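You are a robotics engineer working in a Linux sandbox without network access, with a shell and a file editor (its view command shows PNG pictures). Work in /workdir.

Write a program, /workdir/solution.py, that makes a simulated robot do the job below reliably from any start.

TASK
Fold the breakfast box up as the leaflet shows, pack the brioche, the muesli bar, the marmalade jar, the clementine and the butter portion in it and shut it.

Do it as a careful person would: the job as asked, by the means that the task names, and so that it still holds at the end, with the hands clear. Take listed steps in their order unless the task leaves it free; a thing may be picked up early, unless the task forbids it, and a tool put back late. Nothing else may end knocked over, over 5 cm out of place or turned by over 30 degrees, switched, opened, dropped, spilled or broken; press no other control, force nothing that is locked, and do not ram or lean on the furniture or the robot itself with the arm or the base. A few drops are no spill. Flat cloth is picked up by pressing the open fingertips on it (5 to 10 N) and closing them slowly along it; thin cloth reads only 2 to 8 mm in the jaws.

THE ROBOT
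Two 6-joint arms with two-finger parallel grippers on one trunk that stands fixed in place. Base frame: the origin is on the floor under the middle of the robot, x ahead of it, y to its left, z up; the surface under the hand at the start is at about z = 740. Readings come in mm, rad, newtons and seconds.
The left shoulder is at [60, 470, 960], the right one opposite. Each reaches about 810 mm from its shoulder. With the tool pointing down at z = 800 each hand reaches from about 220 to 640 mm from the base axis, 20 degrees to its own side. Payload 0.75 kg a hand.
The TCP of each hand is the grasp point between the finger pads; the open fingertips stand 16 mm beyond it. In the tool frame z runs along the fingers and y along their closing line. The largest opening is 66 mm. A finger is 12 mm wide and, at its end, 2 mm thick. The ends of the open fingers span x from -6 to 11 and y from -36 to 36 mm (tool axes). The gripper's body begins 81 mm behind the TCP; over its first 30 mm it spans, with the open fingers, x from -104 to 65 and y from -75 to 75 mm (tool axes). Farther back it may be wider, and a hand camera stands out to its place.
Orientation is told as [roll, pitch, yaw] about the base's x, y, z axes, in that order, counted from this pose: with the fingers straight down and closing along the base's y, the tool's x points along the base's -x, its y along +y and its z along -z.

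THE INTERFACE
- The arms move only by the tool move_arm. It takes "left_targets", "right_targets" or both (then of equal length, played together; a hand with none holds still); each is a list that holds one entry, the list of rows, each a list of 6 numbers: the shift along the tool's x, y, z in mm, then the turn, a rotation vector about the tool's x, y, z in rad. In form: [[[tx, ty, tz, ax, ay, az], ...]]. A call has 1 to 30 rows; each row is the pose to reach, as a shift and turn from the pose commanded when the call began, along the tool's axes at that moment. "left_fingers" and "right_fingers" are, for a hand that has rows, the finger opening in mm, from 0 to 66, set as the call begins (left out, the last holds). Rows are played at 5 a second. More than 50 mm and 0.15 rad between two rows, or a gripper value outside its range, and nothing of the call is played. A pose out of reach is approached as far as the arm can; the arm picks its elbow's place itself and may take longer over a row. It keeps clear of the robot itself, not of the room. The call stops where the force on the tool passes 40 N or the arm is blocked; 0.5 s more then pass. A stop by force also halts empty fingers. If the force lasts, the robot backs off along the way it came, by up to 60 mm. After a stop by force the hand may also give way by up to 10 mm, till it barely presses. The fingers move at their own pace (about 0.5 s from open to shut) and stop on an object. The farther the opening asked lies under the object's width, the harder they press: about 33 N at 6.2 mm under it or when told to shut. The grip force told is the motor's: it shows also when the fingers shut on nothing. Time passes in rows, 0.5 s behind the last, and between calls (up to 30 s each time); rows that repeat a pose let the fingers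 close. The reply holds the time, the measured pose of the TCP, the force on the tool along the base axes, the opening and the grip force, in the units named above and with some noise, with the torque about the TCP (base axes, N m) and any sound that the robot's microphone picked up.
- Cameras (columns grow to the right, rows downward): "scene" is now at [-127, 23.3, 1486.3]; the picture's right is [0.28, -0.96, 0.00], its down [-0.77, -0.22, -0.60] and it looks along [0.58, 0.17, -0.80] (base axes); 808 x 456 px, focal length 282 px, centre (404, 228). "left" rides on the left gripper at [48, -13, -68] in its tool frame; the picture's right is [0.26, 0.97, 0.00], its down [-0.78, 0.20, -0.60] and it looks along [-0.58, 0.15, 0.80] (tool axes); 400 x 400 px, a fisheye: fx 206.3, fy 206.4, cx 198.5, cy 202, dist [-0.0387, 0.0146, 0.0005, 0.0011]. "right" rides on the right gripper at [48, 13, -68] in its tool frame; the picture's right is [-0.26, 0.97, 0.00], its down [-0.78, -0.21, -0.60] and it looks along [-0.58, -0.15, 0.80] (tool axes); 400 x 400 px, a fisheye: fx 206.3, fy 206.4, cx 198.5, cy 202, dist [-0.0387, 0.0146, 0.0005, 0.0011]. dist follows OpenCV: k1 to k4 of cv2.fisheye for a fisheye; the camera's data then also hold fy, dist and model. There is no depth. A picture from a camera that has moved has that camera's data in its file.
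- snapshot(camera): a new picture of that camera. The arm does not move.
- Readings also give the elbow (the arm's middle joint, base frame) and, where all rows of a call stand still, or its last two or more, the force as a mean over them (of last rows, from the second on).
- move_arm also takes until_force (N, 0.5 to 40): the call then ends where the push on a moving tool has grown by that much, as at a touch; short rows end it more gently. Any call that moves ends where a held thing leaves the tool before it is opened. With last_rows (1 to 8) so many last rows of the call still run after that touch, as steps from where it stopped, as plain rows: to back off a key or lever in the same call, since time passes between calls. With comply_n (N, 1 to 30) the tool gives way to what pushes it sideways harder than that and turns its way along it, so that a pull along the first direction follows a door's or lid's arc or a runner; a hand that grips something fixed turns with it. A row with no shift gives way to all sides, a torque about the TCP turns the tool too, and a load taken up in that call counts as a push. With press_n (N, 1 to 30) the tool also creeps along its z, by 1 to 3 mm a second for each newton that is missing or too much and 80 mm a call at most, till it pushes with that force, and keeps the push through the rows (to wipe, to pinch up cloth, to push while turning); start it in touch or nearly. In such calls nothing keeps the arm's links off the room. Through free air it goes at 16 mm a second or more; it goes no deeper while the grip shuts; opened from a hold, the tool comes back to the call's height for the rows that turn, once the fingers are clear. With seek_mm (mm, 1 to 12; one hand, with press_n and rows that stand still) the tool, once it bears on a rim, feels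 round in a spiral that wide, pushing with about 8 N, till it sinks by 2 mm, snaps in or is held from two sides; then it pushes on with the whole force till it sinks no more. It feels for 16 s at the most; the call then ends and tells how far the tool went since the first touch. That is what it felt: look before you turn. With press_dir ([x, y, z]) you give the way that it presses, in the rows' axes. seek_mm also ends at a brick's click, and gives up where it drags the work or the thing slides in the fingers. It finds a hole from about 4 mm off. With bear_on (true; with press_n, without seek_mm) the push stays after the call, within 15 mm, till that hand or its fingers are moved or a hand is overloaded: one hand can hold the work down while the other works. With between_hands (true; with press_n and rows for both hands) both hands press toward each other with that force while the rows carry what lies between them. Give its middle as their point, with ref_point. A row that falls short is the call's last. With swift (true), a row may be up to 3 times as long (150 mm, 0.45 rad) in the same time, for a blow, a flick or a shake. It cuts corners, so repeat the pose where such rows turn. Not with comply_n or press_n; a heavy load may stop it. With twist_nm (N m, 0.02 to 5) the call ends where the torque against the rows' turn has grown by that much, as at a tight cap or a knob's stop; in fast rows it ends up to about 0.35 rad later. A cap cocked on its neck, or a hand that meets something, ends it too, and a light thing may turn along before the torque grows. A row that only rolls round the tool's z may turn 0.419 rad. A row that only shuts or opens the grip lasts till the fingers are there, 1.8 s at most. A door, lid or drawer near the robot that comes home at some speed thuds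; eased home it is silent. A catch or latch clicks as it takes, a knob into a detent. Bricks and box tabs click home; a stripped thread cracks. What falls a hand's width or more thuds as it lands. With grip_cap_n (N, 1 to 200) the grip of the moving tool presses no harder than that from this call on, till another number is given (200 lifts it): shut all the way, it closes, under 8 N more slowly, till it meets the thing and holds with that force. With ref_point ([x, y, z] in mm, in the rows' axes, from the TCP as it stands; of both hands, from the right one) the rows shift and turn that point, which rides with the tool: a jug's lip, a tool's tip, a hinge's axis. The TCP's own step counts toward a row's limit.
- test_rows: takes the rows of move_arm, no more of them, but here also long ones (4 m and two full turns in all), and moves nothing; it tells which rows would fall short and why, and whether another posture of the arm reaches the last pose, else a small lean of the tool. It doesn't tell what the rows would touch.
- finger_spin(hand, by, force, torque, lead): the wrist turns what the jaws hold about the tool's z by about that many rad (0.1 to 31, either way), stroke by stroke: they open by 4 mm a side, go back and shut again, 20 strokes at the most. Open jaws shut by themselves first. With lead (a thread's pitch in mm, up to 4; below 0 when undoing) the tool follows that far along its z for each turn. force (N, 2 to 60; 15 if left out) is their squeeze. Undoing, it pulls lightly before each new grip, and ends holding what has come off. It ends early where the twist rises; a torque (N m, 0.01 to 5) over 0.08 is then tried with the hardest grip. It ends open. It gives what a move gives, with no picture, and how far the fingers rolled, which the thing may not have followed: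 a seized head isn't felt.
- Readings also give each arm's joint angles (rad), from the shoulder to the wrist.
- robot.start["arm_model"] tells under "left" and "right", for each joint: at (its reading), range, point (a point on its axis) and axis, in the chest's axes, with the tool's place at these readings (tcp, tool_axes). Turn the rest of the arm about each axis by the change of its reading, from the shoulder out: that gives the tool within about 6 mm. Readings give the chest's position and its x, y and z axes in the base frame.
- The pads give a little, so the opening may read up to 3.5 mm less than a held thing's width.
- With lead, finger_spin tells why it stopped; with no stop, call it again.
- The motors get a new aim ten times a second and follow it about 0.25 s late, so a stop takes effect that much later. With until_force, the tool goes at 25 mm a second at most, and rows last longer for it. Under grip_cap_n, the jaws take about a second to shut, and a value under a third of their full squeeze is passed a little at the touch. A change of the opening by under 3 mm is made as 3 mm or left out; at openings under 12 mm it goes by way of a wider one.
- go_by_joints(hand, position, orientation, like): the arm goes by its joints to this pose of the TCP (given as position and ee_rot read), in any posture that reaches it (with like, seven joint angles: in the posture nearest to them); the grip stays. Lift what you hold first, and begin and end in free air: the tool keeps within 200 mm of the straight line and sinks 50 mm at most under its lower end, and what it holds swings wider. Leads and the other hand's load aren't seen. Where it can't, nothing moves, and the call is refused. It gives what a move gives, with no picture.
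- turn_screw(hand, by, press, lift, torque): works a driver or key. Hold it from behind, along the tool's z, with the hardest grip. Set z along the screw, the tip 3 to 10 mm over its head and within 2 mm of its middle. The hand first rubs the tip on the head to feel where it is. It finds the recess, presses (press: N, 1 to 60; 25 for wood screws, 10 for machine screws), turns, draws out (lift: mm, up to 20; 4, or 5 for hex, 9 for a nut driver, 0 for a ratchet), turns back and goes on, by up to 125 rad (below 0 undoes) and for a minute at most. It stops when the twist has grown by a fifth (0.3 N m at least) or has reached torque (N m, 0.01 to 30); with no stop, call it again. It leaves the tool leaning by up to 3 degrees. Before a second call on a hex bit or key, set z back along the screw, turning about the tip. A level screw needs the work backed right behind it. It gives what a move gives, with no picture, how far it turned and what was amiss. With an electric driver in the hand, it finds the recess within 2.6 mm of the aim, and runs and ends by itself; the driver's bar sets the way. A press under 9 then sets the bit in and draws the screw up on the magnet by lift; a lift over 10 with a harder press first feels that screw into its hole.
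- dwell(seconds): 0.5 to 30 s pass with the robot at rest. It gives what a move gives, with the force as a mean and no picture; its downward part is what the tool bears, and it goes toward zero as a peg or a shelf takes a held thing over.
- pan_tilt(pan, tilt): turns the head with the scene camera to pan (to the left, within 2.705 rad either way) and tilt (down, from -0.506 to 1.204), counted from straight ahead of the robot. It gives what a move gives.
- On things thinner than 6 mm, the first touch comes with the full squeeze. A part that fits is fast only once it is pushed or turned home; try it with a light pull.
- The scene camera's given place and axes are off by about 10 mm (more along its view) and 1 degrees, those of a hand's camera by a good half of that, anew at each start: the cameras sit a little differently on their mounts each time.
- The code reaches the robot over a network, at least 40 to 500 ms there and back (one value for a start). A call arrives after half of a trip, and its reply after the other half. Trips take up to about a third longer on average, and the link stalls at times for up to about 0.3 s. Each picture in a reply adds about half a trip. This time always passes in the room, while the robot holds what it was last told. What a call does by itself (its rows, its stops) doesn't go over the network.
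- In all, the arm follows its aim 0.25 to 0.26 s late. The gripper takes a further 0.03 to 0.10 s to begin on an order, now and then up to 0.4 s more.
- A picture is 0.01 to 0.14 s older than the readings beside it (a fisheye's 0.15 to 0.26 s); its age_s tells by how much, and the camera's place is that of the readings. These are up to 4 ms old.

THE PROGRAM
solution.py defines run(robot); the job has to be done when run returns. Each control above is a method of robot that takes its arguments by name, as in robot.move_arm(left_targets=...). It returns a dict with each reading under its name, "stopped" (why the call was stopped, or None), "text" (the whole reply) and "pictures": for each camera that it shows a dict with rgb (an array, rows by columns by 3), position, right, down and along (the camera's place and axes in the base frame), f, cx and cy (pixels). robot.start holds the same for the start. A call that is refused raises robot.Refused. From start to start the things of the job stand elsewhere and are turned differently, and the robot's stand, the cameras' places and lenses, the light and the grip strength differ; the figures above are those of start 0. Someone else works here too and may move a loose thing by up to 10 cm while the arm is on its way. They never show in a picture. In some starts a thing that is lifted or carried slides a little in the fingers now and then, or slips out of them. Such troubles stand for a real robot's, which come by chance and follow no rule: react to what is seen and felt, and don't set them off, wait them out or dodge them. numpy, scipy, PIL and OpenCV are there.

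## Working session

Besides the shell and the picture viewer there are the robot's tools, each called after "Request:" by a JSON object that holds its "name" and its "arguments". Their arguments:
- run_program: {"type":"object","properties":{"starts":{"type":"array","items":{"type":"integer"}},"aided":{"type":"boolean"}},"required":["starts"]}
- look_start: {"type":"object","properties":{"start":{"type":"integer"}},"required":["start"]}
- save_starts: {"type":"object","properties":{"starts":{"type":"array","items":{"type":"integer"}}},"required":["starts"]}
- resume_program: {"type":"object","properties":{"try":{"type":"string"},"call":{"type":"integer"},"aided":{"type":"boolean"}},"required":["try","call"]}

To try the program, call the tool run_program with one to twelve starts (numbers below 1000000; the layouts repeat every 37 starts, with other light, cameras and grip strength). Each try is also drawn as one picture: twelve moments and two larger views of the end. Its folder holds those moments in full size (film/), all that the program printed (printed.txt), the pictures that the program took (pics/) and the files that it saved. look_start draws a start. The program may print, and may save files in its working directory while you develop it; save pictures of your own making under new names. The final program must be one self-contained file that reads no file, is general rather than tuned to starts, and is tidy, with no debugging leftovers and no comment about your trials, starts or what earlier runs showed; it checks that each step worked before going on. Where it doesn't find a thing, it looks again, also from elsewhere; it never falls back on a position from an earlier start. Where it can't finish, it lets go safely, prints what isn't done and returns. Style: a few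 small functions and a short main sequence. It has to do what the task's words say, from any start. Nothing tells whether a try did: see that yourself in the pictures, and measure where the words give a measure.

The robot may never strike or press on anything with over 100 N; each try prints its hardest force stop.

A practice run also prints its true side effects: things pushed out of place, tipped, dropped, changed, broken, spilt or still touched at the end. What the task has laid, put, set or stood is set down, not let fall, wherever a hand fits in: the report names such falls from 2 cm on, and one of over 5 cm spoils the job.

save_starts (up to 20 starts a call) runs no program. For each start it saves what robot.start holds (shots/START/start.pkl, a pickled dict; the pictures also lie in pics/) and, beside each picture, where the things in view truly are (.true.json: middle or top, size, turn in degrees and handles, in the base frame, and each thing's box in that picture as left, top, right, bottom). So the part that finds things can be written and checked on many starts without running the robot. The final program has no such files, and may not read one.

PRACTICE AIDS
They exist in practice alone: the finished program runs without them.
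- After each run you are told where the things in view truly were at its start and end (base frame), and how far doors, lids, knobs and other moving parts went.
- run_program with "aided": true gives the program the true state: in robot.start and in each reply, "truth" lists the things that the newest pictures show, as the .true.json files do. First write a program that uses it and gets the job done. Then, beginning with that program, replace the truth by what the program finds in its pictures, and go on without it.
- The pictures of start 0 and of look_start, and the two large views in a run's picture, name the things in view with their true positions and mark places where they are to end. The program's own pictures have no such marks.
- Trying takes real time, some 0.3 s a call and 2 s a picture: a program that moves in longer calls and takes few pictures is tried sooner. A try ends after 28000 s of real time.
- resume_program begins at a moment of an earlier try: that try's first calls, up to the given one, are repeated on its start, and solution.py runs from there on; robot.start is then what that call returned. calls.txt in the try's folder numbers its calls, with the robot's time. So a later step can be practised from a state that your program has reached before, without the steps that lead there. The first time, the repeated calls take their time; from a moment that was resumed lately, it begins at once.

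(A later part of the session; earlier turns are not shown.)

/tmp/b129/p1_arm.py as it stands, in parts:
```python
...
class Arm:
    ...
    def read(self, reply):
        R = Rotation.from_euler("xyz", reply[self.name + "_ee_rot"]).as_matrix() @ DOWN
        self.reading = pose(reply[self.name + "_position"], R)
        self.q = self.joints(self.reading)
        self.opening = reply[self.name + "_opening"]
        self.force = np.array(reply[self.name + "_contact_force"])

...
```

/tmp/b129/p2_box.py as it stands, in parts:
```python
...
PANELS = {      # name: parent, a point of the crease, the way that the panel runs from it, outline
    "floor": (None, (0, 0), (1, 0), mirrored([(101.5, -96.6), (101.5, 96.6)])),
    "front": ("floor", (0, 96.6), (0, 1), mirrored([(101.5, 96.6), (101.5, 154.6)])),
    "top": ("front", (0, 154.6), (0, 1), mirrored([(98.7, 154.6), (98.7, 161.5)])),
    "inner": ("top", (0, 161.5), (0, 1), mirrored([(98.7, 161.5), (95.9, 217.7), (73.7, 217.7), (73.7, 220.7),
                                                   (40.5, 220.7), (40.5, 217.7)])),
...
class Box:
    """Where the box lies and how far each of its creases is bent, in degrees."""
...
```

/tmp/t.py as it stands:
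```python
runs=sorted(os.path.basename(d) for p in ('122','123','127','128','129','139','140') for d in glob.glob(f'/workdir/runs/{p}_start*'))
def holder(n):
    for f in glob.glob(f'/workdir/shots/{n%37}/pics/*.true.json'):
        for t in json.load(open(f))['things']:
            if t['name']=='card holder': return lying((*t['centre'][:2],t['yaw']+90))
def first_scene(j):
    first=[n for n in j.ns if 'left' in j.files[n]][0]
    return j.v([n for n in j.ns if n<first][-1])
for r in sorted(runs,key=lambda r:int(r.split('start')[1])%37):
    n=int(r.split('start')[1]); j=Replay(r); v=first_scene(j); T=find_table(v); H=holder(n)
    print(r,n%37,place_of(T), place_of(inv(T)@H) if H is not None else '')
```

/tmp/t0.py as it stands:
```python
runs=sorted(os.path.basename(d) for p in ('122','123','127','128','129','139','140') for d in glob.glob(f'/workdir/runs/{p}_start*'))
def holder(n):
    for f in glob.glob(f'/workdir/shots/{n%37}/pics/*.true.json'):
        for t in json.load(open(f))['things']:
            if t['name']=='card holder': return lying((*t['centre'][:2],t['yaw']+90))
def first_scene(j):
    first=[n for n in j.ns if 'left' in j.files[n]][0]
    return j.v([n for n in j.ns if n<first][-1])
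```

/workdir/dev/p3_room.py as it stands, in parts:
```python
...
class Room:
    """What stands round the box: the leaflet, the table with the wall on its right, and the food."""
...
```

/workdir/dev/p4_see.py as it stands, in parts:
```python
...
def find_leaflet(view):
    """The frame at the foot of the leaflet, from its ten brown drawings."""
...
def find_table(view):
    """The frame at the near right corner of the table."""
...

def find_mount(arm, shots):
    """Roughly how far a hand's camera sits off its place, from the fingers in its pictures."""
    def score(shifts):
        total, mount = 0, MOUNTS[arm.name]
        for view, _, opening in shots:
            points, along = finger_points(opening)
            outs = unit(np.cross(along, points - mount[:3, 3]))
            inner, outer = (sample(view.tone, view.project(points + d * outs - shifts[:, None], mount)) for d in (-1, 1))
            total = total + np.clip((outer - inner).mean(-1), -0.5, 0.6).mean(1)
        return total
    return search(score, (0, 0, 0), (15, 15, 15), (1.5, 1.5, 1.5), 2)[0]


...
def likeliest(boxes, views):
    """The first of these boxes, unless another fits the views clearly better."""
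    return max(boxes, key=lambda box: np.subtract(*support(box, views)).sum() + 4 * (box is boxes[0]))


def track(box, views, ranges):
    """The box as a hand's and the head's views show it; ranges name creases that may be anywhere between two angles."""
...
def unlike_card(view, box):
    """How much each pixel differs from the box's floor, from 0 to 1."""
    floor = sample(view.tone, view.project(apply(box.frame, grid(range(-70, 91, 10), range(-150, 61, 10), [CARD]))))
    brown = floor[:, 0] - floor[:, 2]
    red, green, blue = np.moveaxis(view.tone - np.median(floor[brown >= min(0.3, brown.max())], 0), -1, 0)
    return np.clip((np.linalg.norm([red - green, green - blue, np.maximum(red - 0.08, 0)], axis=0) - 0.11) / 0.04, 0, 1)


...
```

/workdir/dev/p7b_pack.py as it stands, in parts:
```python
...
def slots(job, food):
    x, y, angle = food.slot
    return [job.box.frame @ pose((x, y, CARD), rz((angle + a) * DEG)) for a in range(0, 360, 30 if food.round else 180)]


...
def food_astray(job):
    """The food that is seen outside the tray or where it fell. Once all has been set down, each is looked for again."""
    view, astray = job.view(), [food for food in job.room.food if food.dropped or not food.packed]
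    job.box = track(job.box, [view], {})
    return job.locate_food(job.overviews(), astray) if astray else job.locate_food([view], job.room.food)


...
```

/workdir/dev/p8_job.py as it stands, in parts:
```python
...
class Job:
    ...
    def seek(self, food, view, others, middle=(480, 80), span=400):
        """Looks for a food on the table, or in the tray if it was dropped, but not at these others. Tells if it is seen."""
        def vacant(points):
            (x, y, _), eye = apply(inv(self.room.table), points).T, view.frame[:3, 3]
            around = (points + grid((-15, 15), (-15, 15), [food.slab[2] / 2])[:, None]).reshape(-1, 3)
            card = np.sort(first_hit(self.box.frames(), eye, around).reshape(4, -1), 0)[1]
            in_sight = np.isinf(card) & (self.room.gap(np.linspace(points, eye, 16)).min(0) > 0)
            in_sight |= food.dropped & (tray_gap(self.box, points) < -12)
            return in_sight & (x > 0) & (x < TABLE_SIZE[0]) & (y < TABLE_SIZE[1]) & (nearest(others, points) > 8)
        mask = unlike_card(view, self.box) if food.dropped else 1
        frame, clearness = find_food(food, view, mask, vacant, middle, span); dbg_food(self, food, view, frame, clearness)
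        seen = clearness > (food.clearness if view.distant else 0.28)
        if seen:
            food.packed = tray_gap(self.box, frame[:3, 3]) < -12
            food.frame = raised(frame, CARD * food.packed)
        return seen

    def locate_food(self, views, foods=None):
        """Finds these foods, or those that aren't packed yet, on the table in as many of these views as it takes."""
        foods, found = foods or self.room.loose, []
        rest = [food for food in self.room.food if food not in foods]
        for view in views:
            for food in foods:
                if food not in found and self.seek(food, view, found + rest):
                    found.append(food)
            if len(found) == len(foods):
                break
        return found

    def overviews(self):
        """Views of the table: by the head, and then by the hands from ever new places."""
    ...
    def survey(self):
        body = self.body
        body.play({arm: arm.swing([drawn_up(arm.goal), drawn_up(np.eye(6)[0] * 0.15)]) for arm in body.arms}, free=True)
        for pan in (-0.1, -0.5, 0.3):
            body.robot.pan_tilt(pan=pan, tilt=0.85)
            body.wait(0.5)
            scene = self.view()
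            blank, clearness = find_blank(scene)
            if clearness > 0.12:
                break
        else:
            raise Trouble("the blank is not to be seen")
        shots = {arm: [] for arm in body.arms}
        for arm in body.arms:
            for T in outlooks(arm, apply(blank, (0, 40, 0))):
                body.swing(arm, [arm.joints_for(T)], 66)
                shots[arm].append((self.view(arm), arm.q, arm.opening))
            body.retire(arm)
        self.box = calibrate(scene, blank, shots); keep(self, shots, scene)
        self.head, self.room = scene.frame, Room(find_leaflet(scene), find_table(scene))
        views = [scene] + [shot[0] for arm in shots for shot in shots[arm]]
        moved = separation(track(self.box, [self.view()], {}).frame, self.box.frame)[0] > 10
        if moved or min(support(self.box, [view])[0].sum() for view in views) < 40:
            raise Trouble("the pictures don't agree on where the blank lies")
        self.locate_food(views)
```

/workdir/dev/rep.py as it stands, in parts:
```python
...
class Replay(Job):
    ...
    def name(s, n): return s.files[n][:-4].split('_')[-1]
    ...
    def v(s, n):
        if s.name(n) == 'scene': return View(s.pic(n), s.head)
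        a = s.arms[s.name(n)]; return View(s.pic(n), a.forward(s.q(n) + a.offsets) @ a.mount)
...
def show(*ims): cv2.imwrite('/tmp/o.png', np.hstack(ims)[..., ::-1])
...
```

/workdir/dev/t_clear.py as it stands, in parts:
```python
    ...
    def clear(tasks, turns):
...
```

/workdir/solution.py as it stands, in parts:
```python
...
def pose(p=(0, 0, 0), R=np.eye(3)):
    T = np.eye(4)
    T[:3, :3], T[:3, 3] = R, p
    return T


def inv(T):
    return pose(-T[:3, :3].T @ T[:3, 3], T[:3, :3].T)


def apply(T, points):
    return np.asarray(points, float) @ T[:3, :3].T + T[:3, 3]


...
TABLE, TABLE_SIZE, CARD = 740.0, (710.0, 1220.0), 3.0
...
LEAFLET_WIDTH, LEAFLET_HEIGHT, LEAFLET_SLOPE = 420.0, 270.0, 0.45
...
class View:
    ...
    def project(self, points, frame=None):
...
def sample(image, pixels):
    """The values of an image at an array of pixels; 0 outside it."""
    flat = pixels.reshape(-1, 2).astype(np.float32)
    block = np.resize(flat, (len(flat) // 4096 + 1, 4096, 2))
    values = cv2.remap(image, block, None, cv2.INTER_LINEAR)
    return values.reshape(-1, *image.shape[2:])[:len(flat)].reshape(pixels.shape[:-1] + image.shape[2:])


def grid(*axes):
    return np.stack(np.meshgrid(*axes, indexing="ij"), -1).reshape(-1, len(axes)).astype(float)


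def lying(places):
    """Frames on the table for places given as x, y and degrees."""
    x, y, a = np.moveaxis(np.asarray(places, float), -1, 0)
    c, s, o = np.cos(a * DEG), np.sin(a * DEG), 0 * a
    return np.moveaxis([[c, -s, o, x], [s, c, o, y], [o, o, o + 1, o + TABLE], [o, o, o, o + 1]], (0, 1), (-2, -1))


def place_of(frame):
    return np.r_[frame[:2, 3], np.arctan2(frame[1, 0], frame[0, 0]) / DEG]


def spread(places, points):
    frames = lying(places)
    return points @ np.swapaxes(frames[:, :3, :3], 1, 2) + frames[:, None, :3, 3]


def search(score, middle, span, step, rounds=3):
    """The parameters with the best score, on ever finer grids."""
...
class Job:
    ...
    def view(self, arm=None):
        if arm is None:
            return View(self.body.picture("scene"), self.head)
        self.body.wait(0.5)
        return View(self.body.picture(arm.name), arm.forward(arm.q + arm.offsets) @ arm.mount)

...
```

```bash
cd /workdir; grep -n "def find_leaflet" -A15 solution.py; cat /tmp/t0.py - > /tmp/t.py <<'E'
def find_table2(view, leaflet):
    """The frame at the near right corner of the table, by its other edges and by the dark floor that may show before it."""
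    depth, width = TABLE_SIZE
    sides = [((150, width, 0), (depth - 30, width, 0), (0, 1, 0)), ((150, 0, 0), (depth - 30, 0, 0), (0, -1, 0)),
             ((depth, 30, 0), (depth, width - 30, 0), (1.5, 0, 0))]
    tone = cv2.GaussianBlur(view.tone, (0, 0), 1.5)
    sheet = [(LEAFLET_SLOPE * z, s * (LEAFLET_WIDTH / 2 + 20), z) for s in (-1, 1) for z in (0, LEAFLET_HEIGHT + 15)[::s]]
    cv2.fillConvexPoly(tone, view.project(apply(leaflet, sheet)).astype(np.int32), [np.nan] * 3)
    tone[view.rgb.max(-1) < 0] = np.nan
    strip = grid(range(235, 400, 10), range(-600, 1, 50), [TABLE])
    red = sample(view.tone[..., 0], view.project(strip))
    light = np.sign(red - red.max() + 0.8)

    def score(places):
        inner, outer = (sample(tone, view.project(spread(places, np.concatenate(
            [np.linspace(a, b, int(np.linalg.norm(np.subtract(a, b)) / 33)) + d * np.array(out) for a, b, out in sides])))) for d in (-14, 10))
        edges = np.sqrt(np.nan_to_num(np.minimum(np.abs(inner - outer).max(-1), 0.4), nan=0.08)).mean(1)
        inset = (np.linalg.inv(lying(places))[:, 0] @ np.c_[strip, np.ones(len(strip))].T)
        return edges + (np.tanh(inset / 10) * light).mean(1)
    return lying(search(score, (200, -850, 0), (170, 350, 16), (17, 14, 2))[0]), (light < 0).sum()
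HO={133:(325,478,-87),134:(413,592,-96),135:(328,665,-83),136:(418,606,-93),137:(352,699,-85),138:(392,625,-88),140:(346,570,-87),141:(442,504,-96),142:(361,702,-87),143:(348,556,-84),144:(311,652,-85),145:(347,622,-86)}
HO={k%37:lying((x,y,a+90)) for k,(x,y,a) in HO.items()}; HO[36]=holder(36)
mid=lambda T: np.r_[apply(T,(0,600,0))[:2],place_of(T)[2]]
import time
for r in sorted(runs,key=lambda r:int(r.split('start')[1])%37):
    n=int(r.split('start')[1]); j=Replay(r); v=first_scene(j); t=time.time(); T2,k=find_table2(v,j.room.leaflet); t=time.time()-t
    print(r,n%37,mid(j.room.table),mid(T2),k, mid(HO[n%37]@pose((-180,-1422,0))) if n%37 in HO else '')
print(t)
E
python dev/rep.py /tmp/t.py
```

```text
706:def find_leaflet(view):
707-    """The frame at the foot of the leaflet, from its ten brown drawings."""
708-    def on_sheet(*rows):
709-        return np.array([(s * 0.5, y, s * 0.866) for s, ys in rows for y in ys])
710-    columns = (-154, -51, 51, 154)
711-    drawings = on_sheet((50, (-120, -102, -84, 84, 102, 120)), (146, columns), (233, columns))
712-    gaps = on_sheet((50, (-185, -20, 20, 185)), (100, columns), (192, columns), (280, columns))
713-    brown = cv2.GaussianBlur(view.brown, (0, 0), 2)
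714-
715-    def score(places):
716-        inner, outer = (sample(brown, view.project(spread(places, points))) for points in (drawings, gaps))
717-        paper = np.median(outer, 1, keepdims=True)
718-        return np.minimum(inner - paper, 0.4).mean(1) - np.abs(outer - paper).mean(1)
719-    return lying(search(score, (700, -150, 0), (250, 600, 30), (20, 20, 6))[0])
720-
721-
122_start37 0 [ 170.2 -253.1   -0.2] [ 155.8 -240.9   -1.6] 0 
128_start111 0 [ 167.3 -248.5   -0.7] [ 157.7 -240.9   -1.6] 0 
122_start38 1 [ 238.9 -216.2    6.2] [ 248.9 -220.1    6.9] 39 
129_start112 1 [ 250.8 -215.4    6.9] [ 250.4 -217.3    7.1] 43 
123_start76 2 [ 201.3 -237.2   -3.6] [ 195.5 -230.    -4.4] 0 
129_start113 2 [ 198.  -235.7   -3.8] [ 191.7 -230.    -4.4] 0 
123_start77 3 [ 215.4 -282.8   -1.1] [ 205.5 -282.7   -0.9] 1 
129_start114 3 [ 229.6 -278.    -0.7] [ 209.3 -275.    -0.9] 0 
122_start41 4 [ 235.3 -202.2    2.2] [ 229.6 -199.1    2.2] 9 
129_start115 4 [ 235.7 -200.6    2. ] [ 230.1 -199.     2. ] 9 
122_start42 5 [ 204.2 -338.    -3.1] [ 189.  -329.2   -4. ] 0 
129_start116 5 [ 192.3 -330.6   -3.8] [ 193.9 -339.3   -2.7] 0 
122_start43 6 [ 112.4 -295.4   -4.4] [ 112.4 -295.4   -4.4] 0 
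129_start117 6 [ 125.3 -307.    -3.3] [ 104.7 -288.4   -5.3] 0 
123_start81 7 [ 269.9 -260.8    5.8] [ 283.8 -280.2    6.4] 74 
129_start118 7 [ 267.  -260.4    5.3] [ 283.3 -264.9    6.7] 77 
122_start45 8 [ 156.5 -315.3   -5.8] [ 158.4 -315.3   -5.8] 0 
129_start119 8 [ 149.8 -312.6   -6.2] [ 168.5 -322.4   -5.1] 0 
123_start83 9 [ 102.9 -312.4    1.3] [ 110.  -310.9    1.6] 0 
127_start83 9 [ 106.3 -317.1    1.6] [ 104.8 -310.8    1.3] 0 
129_start120 9 [ 104.8 -309.3    1.3] [ 111.9 -310.9    1.6] 0 
123_start84 10 [  99.8 -259.4   -0.9] [ 101.6 -256.3   -0.9] 0 
127_start84 10 [  99.8 -259.4   -0.9] [ 100.2 -254.8   -1.1] 0 
129_start121 10 [  96.4 -257.9   -1.1] [  88.7 -245.7   -2. ] 0 
139_start158 10 [ 104.  -264.1   -1.1] [ 102.1 -261.    -1.1] 0 
122_start48 11 [ 173.4 -163.5    4.9] [ 171.5 -163.5    4.9] 0 
123_start85 11 [ 165.9 -168.2    4.9] [ 166.7 -164.7    4.4] 0 
139_start122 11 [ 172.1 -171.9    5.6] [ 174.5 -170.2    5.3] 0 
123_start86 12 [ 147.8 -128.9    1.6] [ 147.8 -128.9    1.6] 0 
127_start86 12 [ 151.2 -130.5    1.8] [ 148.3 -125.7    1.3] 0 
139_start123 12 [ 153.6 -135.4    2.4] [ 154.5 -125.9    2. ] 3 
122_start50 13 [ 173.9 -231.2   -4. ] [ 172.8 -228.5   -4.4] 1 
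139_start124 13 [ 167.6 -227.1   -4.7] [ 172.8 -228.5   -4.4] 1 
122_start51 14 [ 167.6 -326.5   -1.8] [ 167.9 -317.7   -2.9] 0 
139_start125 14 [ 167.2 -328.    -1.6] [ 166.7 -329.5   -1.3] 1 
123_start89 15 [ 148.7 -270.1    4. ] [ 157.1 -263.6    3.6] 0 
127_start89 15 [ 148.7 -270.1    4. ] [ 157.1 -263.6    3.6] 0 
139_start126 15 [ 153.5 -273.6    4.4] [ 151.5 -263.6    3.6] 0 
122_start53 16 [ 185.2 -126.     4.7] [ 194.2 -123.1    4.9] 2 
123_start90 16 [ 188.5 -129.3    4.9] [ 194.2 -126.2    4.9] 2 
139_start127 16 [ 190.  -131.1    5.1] [ 194.2 -126.2    4.9] 2 
123_start91 17 [ 205.5 -206.5   -0.9] [ 211.6 -201.9   -1.1] 0 
139_start128 17 [ 204.5 -203.5   -1.3] [ 208.3 -206.6   -1.3] 0 
122_start55 18 [ 124.9 -291.3   -3.1] [ 116.9 -291.2   -2.9] 0 
139_start129 18 [ 126.8 -289.8   -3.1] [ 125.8 -285.4   -3.6] 0 
127_start56 19 [ 177.2 -209.6   -0.9] [ 191.6 -220.5    0.4] 0 
139_start130 19 [ 175.3 -209.6   -0.9] [ 183.4 -214.2   -0.2] 0 
127_start57 20 [ 181.6 -293.3    5.6] [ 272.7 -282.2    5.3] 59 
139_start131 20 [ 182.6 -295.3    6. ] [ 276.  -285.5    5.6] 63 
127_start58 21 [ 163.1 -203.4   -0.4] [ 187.5 -195.7   -1.3] 0 
139_start132 21 [ 170.1 -200.3   -1.1] [ 180.  -197.3   -1.3] 0 
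127_start59 22 [ 189.1 -351.8    2.7] [ 182.4 -350.     2.2] 0 [ 188.3 -352.3    3. ]
140_start133 22 [ 194.9 -360.     3.6] [ 185.3 -351.8    2.7] 0 [ 188.3 -352.3    3. ]
127_start60 23 [ 139.3 -205.8   -6.7] [ 137.9 -201.4   -6.9] 0 [ 148.1 -206.7   -6. ]
140_start134 23 [ 147.5 -211.3   -6. ] [ 145.6 -209.7   -6. ] 0 [ 148.1 -206.7   -6. ]
122_start61 24 [ 250.4 -175.3    7.1] [ 237.  -187.7    8.2] 33 [ 249.5 -172.8    7. ]
140_start135 24 [ 247.  -171.9    6.9] [ 227.9 -217.7   11.1] 32 [ 249.5 -172.8    7. ]
140_start136 25 [ 189.7 -230.3   -2.4] [ 194.5 -203.7   -2. ] 0 [ 195.2 -205.5   -3. ]
128_start100 26 [ 242.9 -138.8    5.1] [ 239.5 -134.     4.9] 27 [ 244.3 -135.6    5. ]
140_start137 26 [ 232.8 -132.     4.4] [ 239.5 -135.5    4.9] 27 [ 244.3 -135.6    5. ]
123_start64 27 [ 231.9 -206.8    2. ] [ 236.2 -205.2    1.8] 14 [ 240.8 -202.8    2. ]
127_start64 27 [ 231.5 -208.5    2.2] [ 237.2 -208.5    2.2] 14 [ 240.8 -202.8    2. ]
128_start101 27 [ 240.5 -210.1    2.4] [ 236.7 -208.5    2.4] 14 [ 240.8 -202.8    2. ]
140_start138 27 [ 242.  -213.3    2.7] [ 237.2 -208.5    2.2] 14 [ 240.8 -202.8    2. ]
128_start102 28 [ 214.4 -198.8    1.3] [ 213.4 -189.4    0.9] 1 
129_start139 28 [ 220.  -195.7    1.3] [ 215.2 -191.     0.9] 2 
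128_start103 29 [ 203.9 -265.3    3.8] [ 199.5 -257.1    3.1] 0 [ 209.3 -260.3    3. ]
140_start140 29 [ 200.6 -260.5    3.6] [ 201.4 -255.6    3.1] 0 [ 209.3 -260.3    3. ]
128_start104 30 [ 176.2 -301.4   -4.2] [ 180.8 -298.7   -4.7] 0 [ 177.1 -294.7   -6. ]
140_start141 30 [ 196.4 -300.4   -4.9] [ 187.9 -303.1   -4.4] 0 [ 177.1 -294.7   -6. ]
123_start68 31 [ 212.2 -126.1    2.4] [ 211.8 -130.9    2.7] 3 [ 224.3 -128.3    3. ]
128_start105 31 [ 214.7 -134.2    3.1] [ 209.4 -131.     2.9] 2 [ 224.3 -128.3    3. ]
140_start142 31 [ 137.5 -125.9    2. ] [ 211.3 -129.4    2.9] 3 [ 224.3 -128.3    3. ]
128_start106 32 [ 206.  -281.5    4.7] [ 205.5 -280.2    4.9] 7 [ 254.9 -280.3    6. ]
140_start143 32 [ 159.9 -295.3    6. ] [ 207.9 -278.4    4.7] 7 [ 254.9 -280.3    6. ]
128_start107 33 [ 199.6 -188.     6. ] [ 211.6 -191.8    6.7] 9 [ 203.3 -182.6    5. ]
140_start144 33 [ 196.7 -193.7    5.6] [ 201.8 -186.8    4.9] 3 [ 203.3 -182.6    5. ]
128_start108 34 [ 225.7 -212.7    4.2] [ 223.4 -214.5    4.4] 9 [ 224.8 -210.6    4. ]
140_start145 34 [ 225.3 -216.     4.4] [ 221.5 -212.9    4.4] 9 [ 224.8 -210.6    4. ]
128_start109 35 [ 191.7 -223.6    4.2] [ 210.3 -230.8    5.3] 5 
128_start110 36 [ 214.  -410.3   -4.2] [ 225.4 -414.3   -3.3] 9 [ 233.2 -414.5   -3. ]
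129_start147 36 [  92.8 -412.7   -3.1] [ 220.5 -409.1   -4.7] 11 [ 233.2 -414.5   -3. ]
0.2430269718170166
```

```bash
cd /workdir; python - <<'E'
s=open('/tmp/t.py').read()
s=s.replace("""    red = sample(view.tone[..., 0], view.project(strip))
    light = np.sign(red - red.max() + 0.8)
""","""    red, _, blue = sample(view.tone, view.project(strip)).T
    light = 1.0 * (blue > blue.max() - 0.35) - (red < red.max() - 0.8)
""").replace("    tone[view.rgb.max(-1) < 0] = np.nan\n","")
s=s.replace("    print(r,n%37,mid(j.room.table)","""    im=np.asarray(v.lens['rgb']).copy()
    for T,c in ((j.room.table,(255,0,0)),(T2,(0,255,0))):
        P=v.project(apply(T,[(0,0,0),(TABLE_SIZE[0],0,0),(*TABLE_SIZE[:2],0),(0,TABLE_SIZE[1],0)])); cv2.polylines(im,[P.round().astype(np.int32)],True,c)
    cv2.putText(im,r,(200,110),0,.6,(0,0,255)); cv2.imwrite(f'/tmp/tb_{n}.png',im[90:420,160:,::-1])
    if np.abs(mid(j.room.table)-mid(T2)).max()>12 or n%37 in HO: print(r,n%37,mid(j.room.table)""")
open('/tmp/t.py','w').write(s)
E
python dev/rep.py /tmp/t.py; python -c "
import cv2,numpy as np
I=[cv2.imread(f'/tmp/tb_{n}.png') for n in (143,106,131,135,147,58,81,109,56)]
cv2.imwrite('/tmp/o.png',np.vstack([np.hstack(I[i:i+3]) for i in (0,3,6)]))"
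```

```text
122_start37 0 [ 170.2 -253.1   -0.2] [ 155.8 -240.9   -1.6] 0 
122_start38 1 [ 238.9 -216.2    6.2] [ 252.3 -223.5    7.1] 39 
129_start114 3 [ 229.6 -278.    -0.7] [ 209.3 -275.    -0.9] 0 
122_start42 5 [ 204.2 -338.    -3.1] [ 189.  -329.2   -4. ] 0 
129_start117 6 [ 125.3 -307.    -3.3] [ 104.7 -288.4   -5.3] 0 
123_start81 7 [ 269.9 -260.8    5.8] [ 286.3 -268.6    7.1] 74 
129_start118 7 [ 267.  -260.4    5.3] [ 288.2 -268.6    7.1] 77 
129_start119 8 [ 149.8 -312.6   -6.2] [ 168.5 -322.4   -5.1] 0 
129_start121 10 [  96.4 -257.9   -1.1] [  88.7 -245.7   -2. ] 0 
127_start56 19 [ 177.2 -209.6   -0.9] [ 191.6 -220.5    0.4] 0 
127_start57 20 [ 181.6 -293.3    5.6] [ 276.  -283.9    5.6] 59 
139_start131 20 [ 182.6 -295.3    6. ] [ 278.3 -286.8    5.3] 63 
127_start58 21 [ 163.1 -203.4   -0.4] [ 187.5 -195.7   -1.3] 0 
127_start59 22 [ 189.1 -351.8    2.7] [ 182.4 -350.     2.2] 0 [ 188.3 -352.3    3. ]
140_start133 22 [ 194.9 -360.     3.6] [ 185.3 -351.8    2.7] 0 [ 188.3 -352.3    3. ]
127_start60 23 [ 139.3 -205.8   -6.7] [ 137.9 -201.4   -6.9] 0 [ 148.1 -206.7   -6. ]
140_start134 23 [ 147.5 -211.3   -6. ] [ 145.6 -209.7   -6. ] 0 [ 148.1 -206.7   -6. ]
122_start61 24 [ 250.4 -175.3    7.1] [ 255.2 -182.1    7.6] 33 [ 249.5 -172.8    7. ]
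140_start135 24 [ 247.  -171.9    6.9] [ 253.3 -179.     7.6] 32 [ 249.5 -172.8    7. ]
140_start136 25 [ 189.7 -230.3   -2.4] [ 194.5 -203.7   -2. ] 0 [ 195.2 -205.5   -3. ]
128_start100 26 [ 242.9 -138.8    5.1] [ 246.7 -135.7    5.1] 27 [ 244.3 -135.6    5. ]
140_start137 26 [ 232.8 -132.     4.4] [ 246.2 -139.     5.3] 27 [ 244.3 -135.6    5. ]
123_start64 27 [ 231.9 -206.8    2. ] [ 248.7 -215.1    3.1] 14 [ 240.8 -202.8    2. ]
127_start64 27 [ 231.5 -208.5    2.2] [ 248.2 -216.8    3.3] 14 [ 240.8 -202.8    2. ]
128_start101 27 [ 240.5 -210.1    2.4] [ 245.8 -211.8    2.7] 14 [ 240.8 -202.8    2. ]
140_start138 27 [ 242.  -213.3    2.7] [ 245.8 -211.8    2.7] 14 [ 240.8 -202.8    2. ]
128_start103 29 [ 203.9 -265.3    3.8] [ 206.2 -260.5    3.6] 0 [ 209.3 -260.3    3. ]
140_start140 29 [ 200.6 -260.5    3.6] [ 201.4 -255.6    3.1] 0 [ 209.3 -260.3    3. ]
128_start104 30 [ 176.2 -301.4   -4.2] [ 180.8 -298.7   -4.7] 0 [ 177.1 -294.7   -6. ]
140_start141 30 [ 196.4 -300.4   -4.9] [ 187.9 -303.1   -4.4] 0 [ 177.1 -294.7   -6. ]
123_start68 31 [ 212.2 -126.1    2.4] [ 213.2 -134.1    2.9] 3 [ 224.3 -128.3    3. ]
128_start105 31 [ 214.7 -134.2    3.1] [ 210.9 -134.2    3.1] 2 [ 224.3 -128.3    3. ]
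140_start142 31 [ 137.5 -125.9    2. ] [ 212.8 -132.7    3.1] 3 [ 224.3 -128.3    3. ]
128_start106 32 [ 206.  -281.5    4.7] [ 250.  -280.6    5.3] 7 [ 254.9 -280.3    6. ]
140_start143 32 [ 159.9 -295.3    6. ] [ 249.6 -282.4    5.6] 7 [ 254.9 -280.3    6. ]
128_start107 33 [ 199.6 -188.     6. ] [ 213.9 -188.5    6.4] 9 [ 203.3 -182.6    5. ]
140_start144 33 [ 196.7 -193.7    5.6] [ 202.8 -191.9    5.3] 3 [ 203.3 -182.6    5. ]
128_start108 34 [ 225.7 -212.7    4.2] [ 223.4 -214.5    4.4] 9 [ 224.8 -210.6    4. ]
140_start145 34 [ 225.3 -216.     4.4] [ 224.9 -216.2    4.7] 9 [ 224.8 -210.6    4. ]
128_start109 35 [ 191.7 -223.6    4.2] [ 213.7 -234.2    5.6] 5 
128_start110 36 [ 214.  -410.3   -4.2] [ 225.9 -412.9   -3.6] 9 [ 233.2 -414.5   -3. ]
129_start147 36 [  92.8 -412.7   -3.1] [ 222.4 -409.1   -4.7] 11 [ 233.2 -414.5   -3. ]
0.21062636375427246
```

View /tmp/o.png

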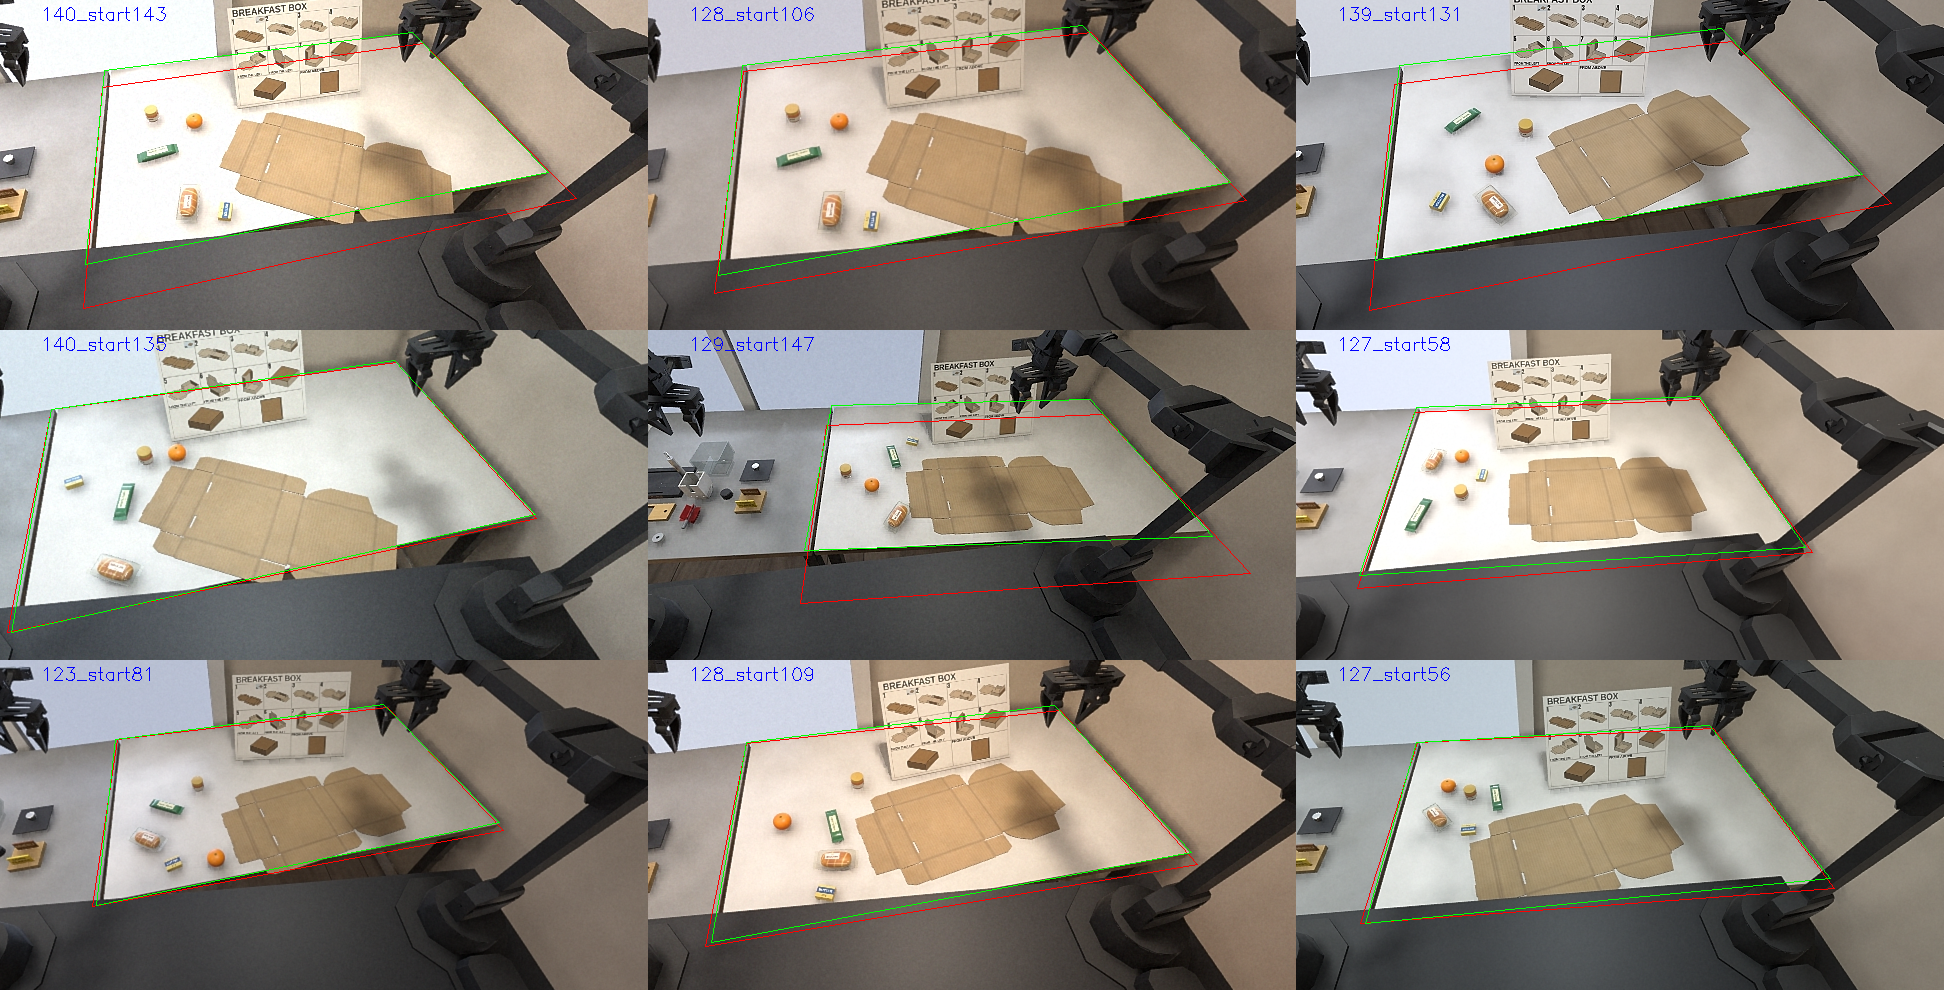

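```bash
cd /workdir; python - <<'E'
import re
def sub(p,a,b):
    s=open(p).read(); assert s.count(a)==1,(p,a); open(p,'w').write(s.replace(a,b))
s=open('dev/p4_see.py').read()
a=s.index('def find_table'); b=s.index('def find_mount')
s=s[:a]+'''def find_table(view, leaflet):
    """The frame at the near right corner of the table, from its other edges and the dark floor that may show before it."""
    depth, width = TABLE_SIZE
    sides = [(np.linspace((150, y, 0), (depth - 30, y, 0), 16), (0, way, 0)) for y, way in ((width, 1), (0, -1))]
    sides.append((np.linspace((depth, 30, 0), (depth, width - 30, 0), 35), (1.5, 0, 0)))
    rims = [np.concatenate([points + d * np.array(out) for points, out in sides]) for d in (-14, 10)]
    sheet = [(LEAFLET_SLOPE * z, s * (LEAFLET_WIDTH / 2 + 20), z) for s in (-1, 1) for z in (0, LEAFLET_HEIGHT + 15)[::s]]
    tone = cv2.GaussianBlur(view.tone, (0, 0), 1.5)
    cv2.fillConvexPoly(tone, view.project(apply(leaflet, sheet)).astype(np.int32), [np.nan] * 3)
    strip = grid(range(235, 400, 10), range(-600, 1, 50), [TABLE], [1])
    red, _, blue = sample(view.tone, view.project(strip[:, :3])).T
    light = 1.0 * (blue > blue.max() - 0.35) - (red < red.max() - 0.8)

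    def score(places):
        inner, outer = (sample(tone, view.project(spread(places, rim))) for rim in rims)
        edges = np.sqrt(np.nan_to_num(np.minimum(np.abs(inner - outer).max(-1), 0.4), nan=0.08))
        return edges.mean(1) + (np.tanh(np.linalg.inv(lying(places))[:, 0] @ strip.T / 10) * light).mean(1)
    return lying(search(score, (200, -850, 0), (170, 350, 16), (17, 14, 2))[0])


'''+s[b:]
open('dev/p4_see.py','w').write(s)
sub('dev/p8_job.py','''        self.head, self.room = scene.frame, Room(find_leaflet(scene), find_table(scene))
''','''        self.head, leaflet = scene.frame, find_leaflet(scene)
        self.room = Room(leaflet, find_table(scene, leaflet))
''')
sub('dev/rep.py','find_table(scene)','find_table(scene, find_leaflet(scene))')
sub('dev/p8_job.py','''or in the tray if it was dropped, but not at these others. Tells if it is seen."""
''','''and in the tray if it was left there, but not at these others. Tells if it is seen."""
''')
sub('dev/p8_job.py','in_sight |= food.dropped & (','in_sight |= left_inside & (')
sub('dev/p8_job.py','''        mask = unlike_card(view, self.box) if food.dropped else 1
''','''        left_inside = food.packed or food.dropped
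        mask = unlike_card(view, self.box) if left_inside else 1
''')
sub('dev/p8_job.py',"aren't packed yet, on the table in as many","aren't packed yet, in as many")
sub('dev/p7b_pack.py','''    view, astray = job.view(), [food for food in job.room.food if food.dropped or not food.packed]
    job.box = track(job.box, [view], {})
    return job.locate_food(job.overviews(), astray) if astray else job.locate_food([view], job.room.food)
''','''    def astray(foods):
        return [food for food in foods if food.dropped or not food.packed]
    view, due = job.view(), astray(job.room.food)
    job.box = track(job.box, [view], {})
    return astray(job.locate_food(job.overviews(), due) if due else job.locate_food([view], job.room.food))
''')
E
cat /tmp/t0.py - > /tmp/t.py <<'E'
k=int(os.environ['K'])
A={n:90. for n in PANELS}; A.update({'floor':0,'back':27,'lid':0,'flap':78,'far back ear':85,'near back ear':85})
out=[]
def dbg_food(job,food,view,frame,c): out.append('%s %.2f %3d%s'%(food.name[:3],c,np.linalg.norm((frame-food.frame)[:2,3]),'' if c>food.clearness else '?'))
for r in [r for r in runs if r[:3] in ('128','129','139','140')][k::2]:
    j=Replay(r); j.room.table=find_table(first_scene(j),j.room.leaflet)
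    sc=[n for n in j.ns if j.name(n)=='scene']
    v=j.v(680 if r.endswith('143') else sc[-2])
    b=likeliest([track(Box(lying(p),A),[v],{}) for p in ((420,-170,0),(400,-100,15))],[v])
    j.box=track(b,[v],{'back':(10,50),'lid':(-10,30)})
    for f in j.room.food: f.frame,f.packed=slots(j,f)[0],True
    out.clear(); j.locate_food([v],j.room.food)
    print(r,place_of(j.room.table).round(),' | '.join(out),[f.name for f in j.room.loose])
E
export OMP_NUM_THREADS=1 OPENBLAS_NUM_THREADS=1; (K=0 python dev/rep.py /tmp/t.py >/tmp/k0 &  K=1 python dev/rep.py /tmp/t.py >/tmp/k1; wait); sort /tmp/k0 /tmp/k1
```

```text
128_start100 [ 300. -733.    5.] mue 0.44   1 | but 0.68   2 | cle 0.60   7 | mar 0.80   4 | bri 0.60  10 []
128_start101 [ 274. -811.    3.] mue 0.25   0? | but 0.14  16? | cle 0.67   8 | mar 0.72   6 | bri 0.53  11 []
128_start102 [ 226. -789.    1.] mue 0.43   5 | but 0.47   3 | cle 0.59   6 | mar 0.74   7 | bri 0.60  12 []
128_start103 [ 243. -859.    4.] mue 0.26   5? | but 0.24  10? | cle 0.63   5 | mar 0.83   3 | bri 0.39  10? []
128_start104 [ 132. -897.   -5.] mue 0.30   1 | but 0.17   6? | cle 0.55   3 | mar 0.73   6 | bri 0.55   7 []
128_start105 [ 243. -733.    3.] mue 0.36   3 | but 0.36   4 | cle 0.65   4 | mar 0.76   5 | bri 0.53  11 []
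128_start106 [ 306. -878.    5.] mue 0.38   0 | but 0.36   8 | cle 0.58   7 | mar 0.75   5 | bri 0.59  12 []
128_start107 [ 281. -785.    6.] mue 0.38   5 | but 0.38   3 | cle 0.56   8 | mar 0.55  10 | bri 0.51  11 []
128_start108 [ 270. -813.    4.] mue 0.32   5 | but 0.14  11? | cle 0.62   5 | mar 0.74   4 | bri 0.45   5 []
128_start109 [ 272. -831.    6.] mue 0.35   0 | but 0.48   5 | cle 0.63   5 | mar 0.74   5 | bri 0.51   4 []
128_start110 [  189. -1012.    -4.] mue 0.21   6? | but 0.08   5? | cle 0.71   3 | mar 0.75   5 | bri 0.54  11 []
128_start111 [ 141. -841.   -2.] mue 0.41   6 | but 0.61   3 | cle 0.59   5 | mar 0.80   4 | bri 0.63   6 []
129_start112 [ 327. -813.    7.] mue 0.50  29 | but 0.67   6 | cle 0.66   6 | mar 0.80   6 | bri 0.27  10? []
129_start113 [ 145. -828.   -4.] mue 0.33   2 | but 0.32   7 | cle 0.68   7 | mar 0.66   7 | bri 0.54  13 []
129_start114 [ 200. -875.   -1.] mue 0.35   5 | but 0.38   6 | cle 0.59   5 | mar 0.50  28 | bri 0.51  14 []
129_start115 [ 253. -797.    2.] mue 0.42   3 | but 0.27   3? | cle 0.71   4 | mar 0.74   6 | bri 0.54   9 []
129_start116 [ 168. -939.   -3.] mue 0.31   1 | but 0.32   7 | cle 0.68   3 | mar 0.69   8 | bri 0.54  13 []
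129_start117 [  49. -886.   -5.] mue 0.45   5 | but 0.62   3 | cle 0.69   8 | mar 0.84   4 | bri 0.63  13 []
129_start118 [ 362. -864.    7.] mue 0.46   0 | but 0.60   2 | cle 0.62   8 | mar 0.81   5 | bri 0.64   9 []
129_start119 [ 115. -920.   -5.] mue 0.42   3 | but 0.49   4 | cle 0.69   6 | mar 0.86   3 | bri 0.55   9 []
129_start120 [ 128. -911.    2.] mue 0.34   4 | but 0.30   1 | cle 0.72   8 | mar 0.60   8 | bri 0.53  15 []
129_start121 [  68. -845.   -2.] mue 0.47 245 | but 0.08 136? | cle 0.51 215 | mar 0.06 308? | bri 0.44 346 ['muesli bar', 'clementine', 'brioche']
129_start139 [ 234. -796.    1.] mue 0.27   2? | but 0.30 426 | cle 0.60   3 | mar 0.67   6 | bri 0.54  10 ['butter portion']
129_start147 [  174. -1007.    -5.] mue 0.39   3 | but 0.40   8 | cle 0.77   7 | mar 0.78   5 | bri 0.59  13 []
139_start122 [ 230. -768.    5.] mue 0.30   7 | but 0.19   3? | cle 0.70   4 | mar 0.69   3 | bri 0.54   4 []
139_start123 [ 175. -726.    2.] mue 0.48   5 | but 0.60   7 | cle 0.63   4 | mar 0.81   8 | bri 0.62   8 []
139_start124 [ 126. -827.   -4.] mue 0.43   3 | but 0.54   5 | cle 0.63   7 | mar 0.76   6 | bri 0.54   9 []
139_start125 [ 153. -929.   -1.] mue 0.36   1 | but 0.40   4 | cle 0.60   9 | mar 0.78   3 | bri 0.50  11 []
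139_start126 [ 189. -862.    4.] mue 0.37   3 | but 0.36   4 | cle 0.74   7 | mar 0.82   5 | bri 0.53   7 []
139_start127 [ 253. -729.    5.] mue 0.47   6 | but 0.68   9 | cle 0.66   4 | mar 0.82  11 | bri 0.56  11 []
139_start128 [ 194. -806.   -1.] mue 0.42   4 | but 0.55   8 | cle 0.59   6 | mar 0.81   7 | bri 0.61   7 []
139_start129 [  89. -884.   -4.] mue 0.37   5 | but 0.31  12 | cle 0.67   9 | mar 0.82   9 | bri 0.56  15 []
139_start130 [ 181. -814.   -0.] mue 0.33   1 | but 0.47   7 | cle 0.66   9 | mar 0.70   8 | bri 0.64  10 []
139_start131 [ 334. -884.    5.] mue 0.49   7 | but 0.67   3 | cle 0.67   7 | mar 0.89   5 | bri 0.49   8 []
139_start132 [ 166. -797.   -1.] mue 0.28   2? | but 0.34   4 | cle 0.68   6 | mar 0.69   6 | bri 0.65   9 []
139_start158 [  90. -861.   -1.] mue 0.49   2 | but 0.64   4 | cle 0.64   6 | mar 0.89   4 | bri 0.53   9 []
140_start133 [ 213. -951.    3.] mue 0.37   5 | but 0.21   7? | cle 0.63   8 | mar 0.66   8 | bri 0.55  10 []
140_start134 [  83. -806.   -6.] mue 0.30   2 | but 0.25   8? | cle 0.70   9 | mar 0.76   7 | bri 0.60  15 []
140_start135 [ 332. -774.    8.] mue 0.42   2 | but 0.55   2 | cle 0.66   6 | mar 0.85   8 | bri 0.51   9 []
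140_start136 [ 174. -803.   -2.] mue 0.36   3 | but 0.27   4? | cle 0.65   7 | mar 0.69   7 | bri 0.59  10 []
140_start137 [ 302. -736.    5.] mue 0.36   2 | but 0.52  10 | cle 0.59   6 | mar 0.74   7 | bri 0.58   6 []
140_start138 [ 274. -811.    3.] mue 0.41   3 | but 0.54   5 | cle 0.58   8 | mar 0.73   9 | bri 0.56   8 []
140_start140 [ 234. -855.    3.] mue 0.38   5 | but 0.51   5 | cle 0.65   5 | mar 0.76   5 | bri 0.54  10 []
140_start141 [ 141. -901.   -4.] mue 0.41   3 | but 0.55   6 | cle 0.62   8 | mar 0.48  82? | bri 0.52  19 []
140_start142 [ 245. -732.    3.] mue 0.40   4 | but 0.50   6 | cle 0.78   4 | mar 0.78   9 | bri 0.56   7 []
140_start143 [ 308. -880.    6.] mue 0.28   2 | but 0.41   6 | cle 0.53   3 | mar 0.61   6 | bri 0.51  11 []
140_start144 [ 259. -789.    5.] mue 0.26   3? | but 0.42  10 | cle 0.60   4 | mar 0.65   7 | bri 0.35   8? []
140_start145 [ 274. -814.    5.] mue 0.33   2 | but 0.58  10 | cle 0.71   5 | mar 0.85   6 | bri 0.51  10 []
```

```bash
cd /workdir; cat /tmp/t0.py - > /tmp/t2.py <<'E'
A={n:90. for n in PANELS}; A.update({'floor':0,'back':27,'lid':0,'flap':78,'far back ear':85,'near back ear':85})
def dbg_food(job,food,view,frame,c): print(food.name,'%.2f'%c,place_of(frame),apply(inv(job.room.table),frame[:3,3]))
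ims=[]
j=Replay('129_start139'); j.room.table=find_table(first_scene(j),j.room.leaflet)
sc=[n for n in j.ns if j.name(n)=='scene']; print(sc[-6:])
for n in sc[-4],sc[-2]:
    v=j.v(n)
    b=likeliest([track(Box(lying(p),A),[v],{}) for p in ((420,-170,0),(400,-100,15))],[v])
    j.box=track(b,[v],{'back':(10,50),'lid':(-10,30)})
    for f in j.room.food: f.frame,f.packed=slots(j,f)[0],True
    j.locate_food([v],j.room.food)
    im=cv2.resize(np.asarray(v.lens['rgb']),None,fx=2,fy=2,interpolation=cv2.INTER_CUBIC)
    for f in j.room.food: cv2.circle(im,tuple((v.project(f.frame[:3,3]+(0,0,16))*2).round().astype(int).tolist()),20,(255,0,0),1)
    ims.append(im[200:800,400:1200])
show(*ims)
E
python dev/rep.py /tmp/t2.py
```

```text
[677, 678, 683, 690, 697, 711]
muesli bar 0.28 [ 447.3 -180.5    6.7] [227.5 609.9   0. ]
butter portion 0.19 [ 523.8 -216.6   86.7] [303.2 572.1   0. ]
clementine 0.76 [ 412.1 -141.5    0. ] [193.3 649.8   0. ]
marmalade jar 0.33 [ 486.3 -204.1    0. ] [266.  585.5   0. ]
brioche 0.57 [ 454.5 -245.5    8.1] [233.2 544.8   0. ]
muesli bar 0.27 [ 447.3 -142.9    6.7] [228.4 647.5   0. ]
butter portion 0.30 [621.6 237.4  68.1] [ 411.5 1023.7    0. ]
clementine 0.60 [408.7 -97.7   0. ] [190.9 693.6   0. ]
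marmalade jar 0.67 [497.3 -95.7   0. ] [279.5 693.5   0. ]
brioche 0.54 [ 455.  -207.4    8.9] [234.6 582.8   0. ]
```

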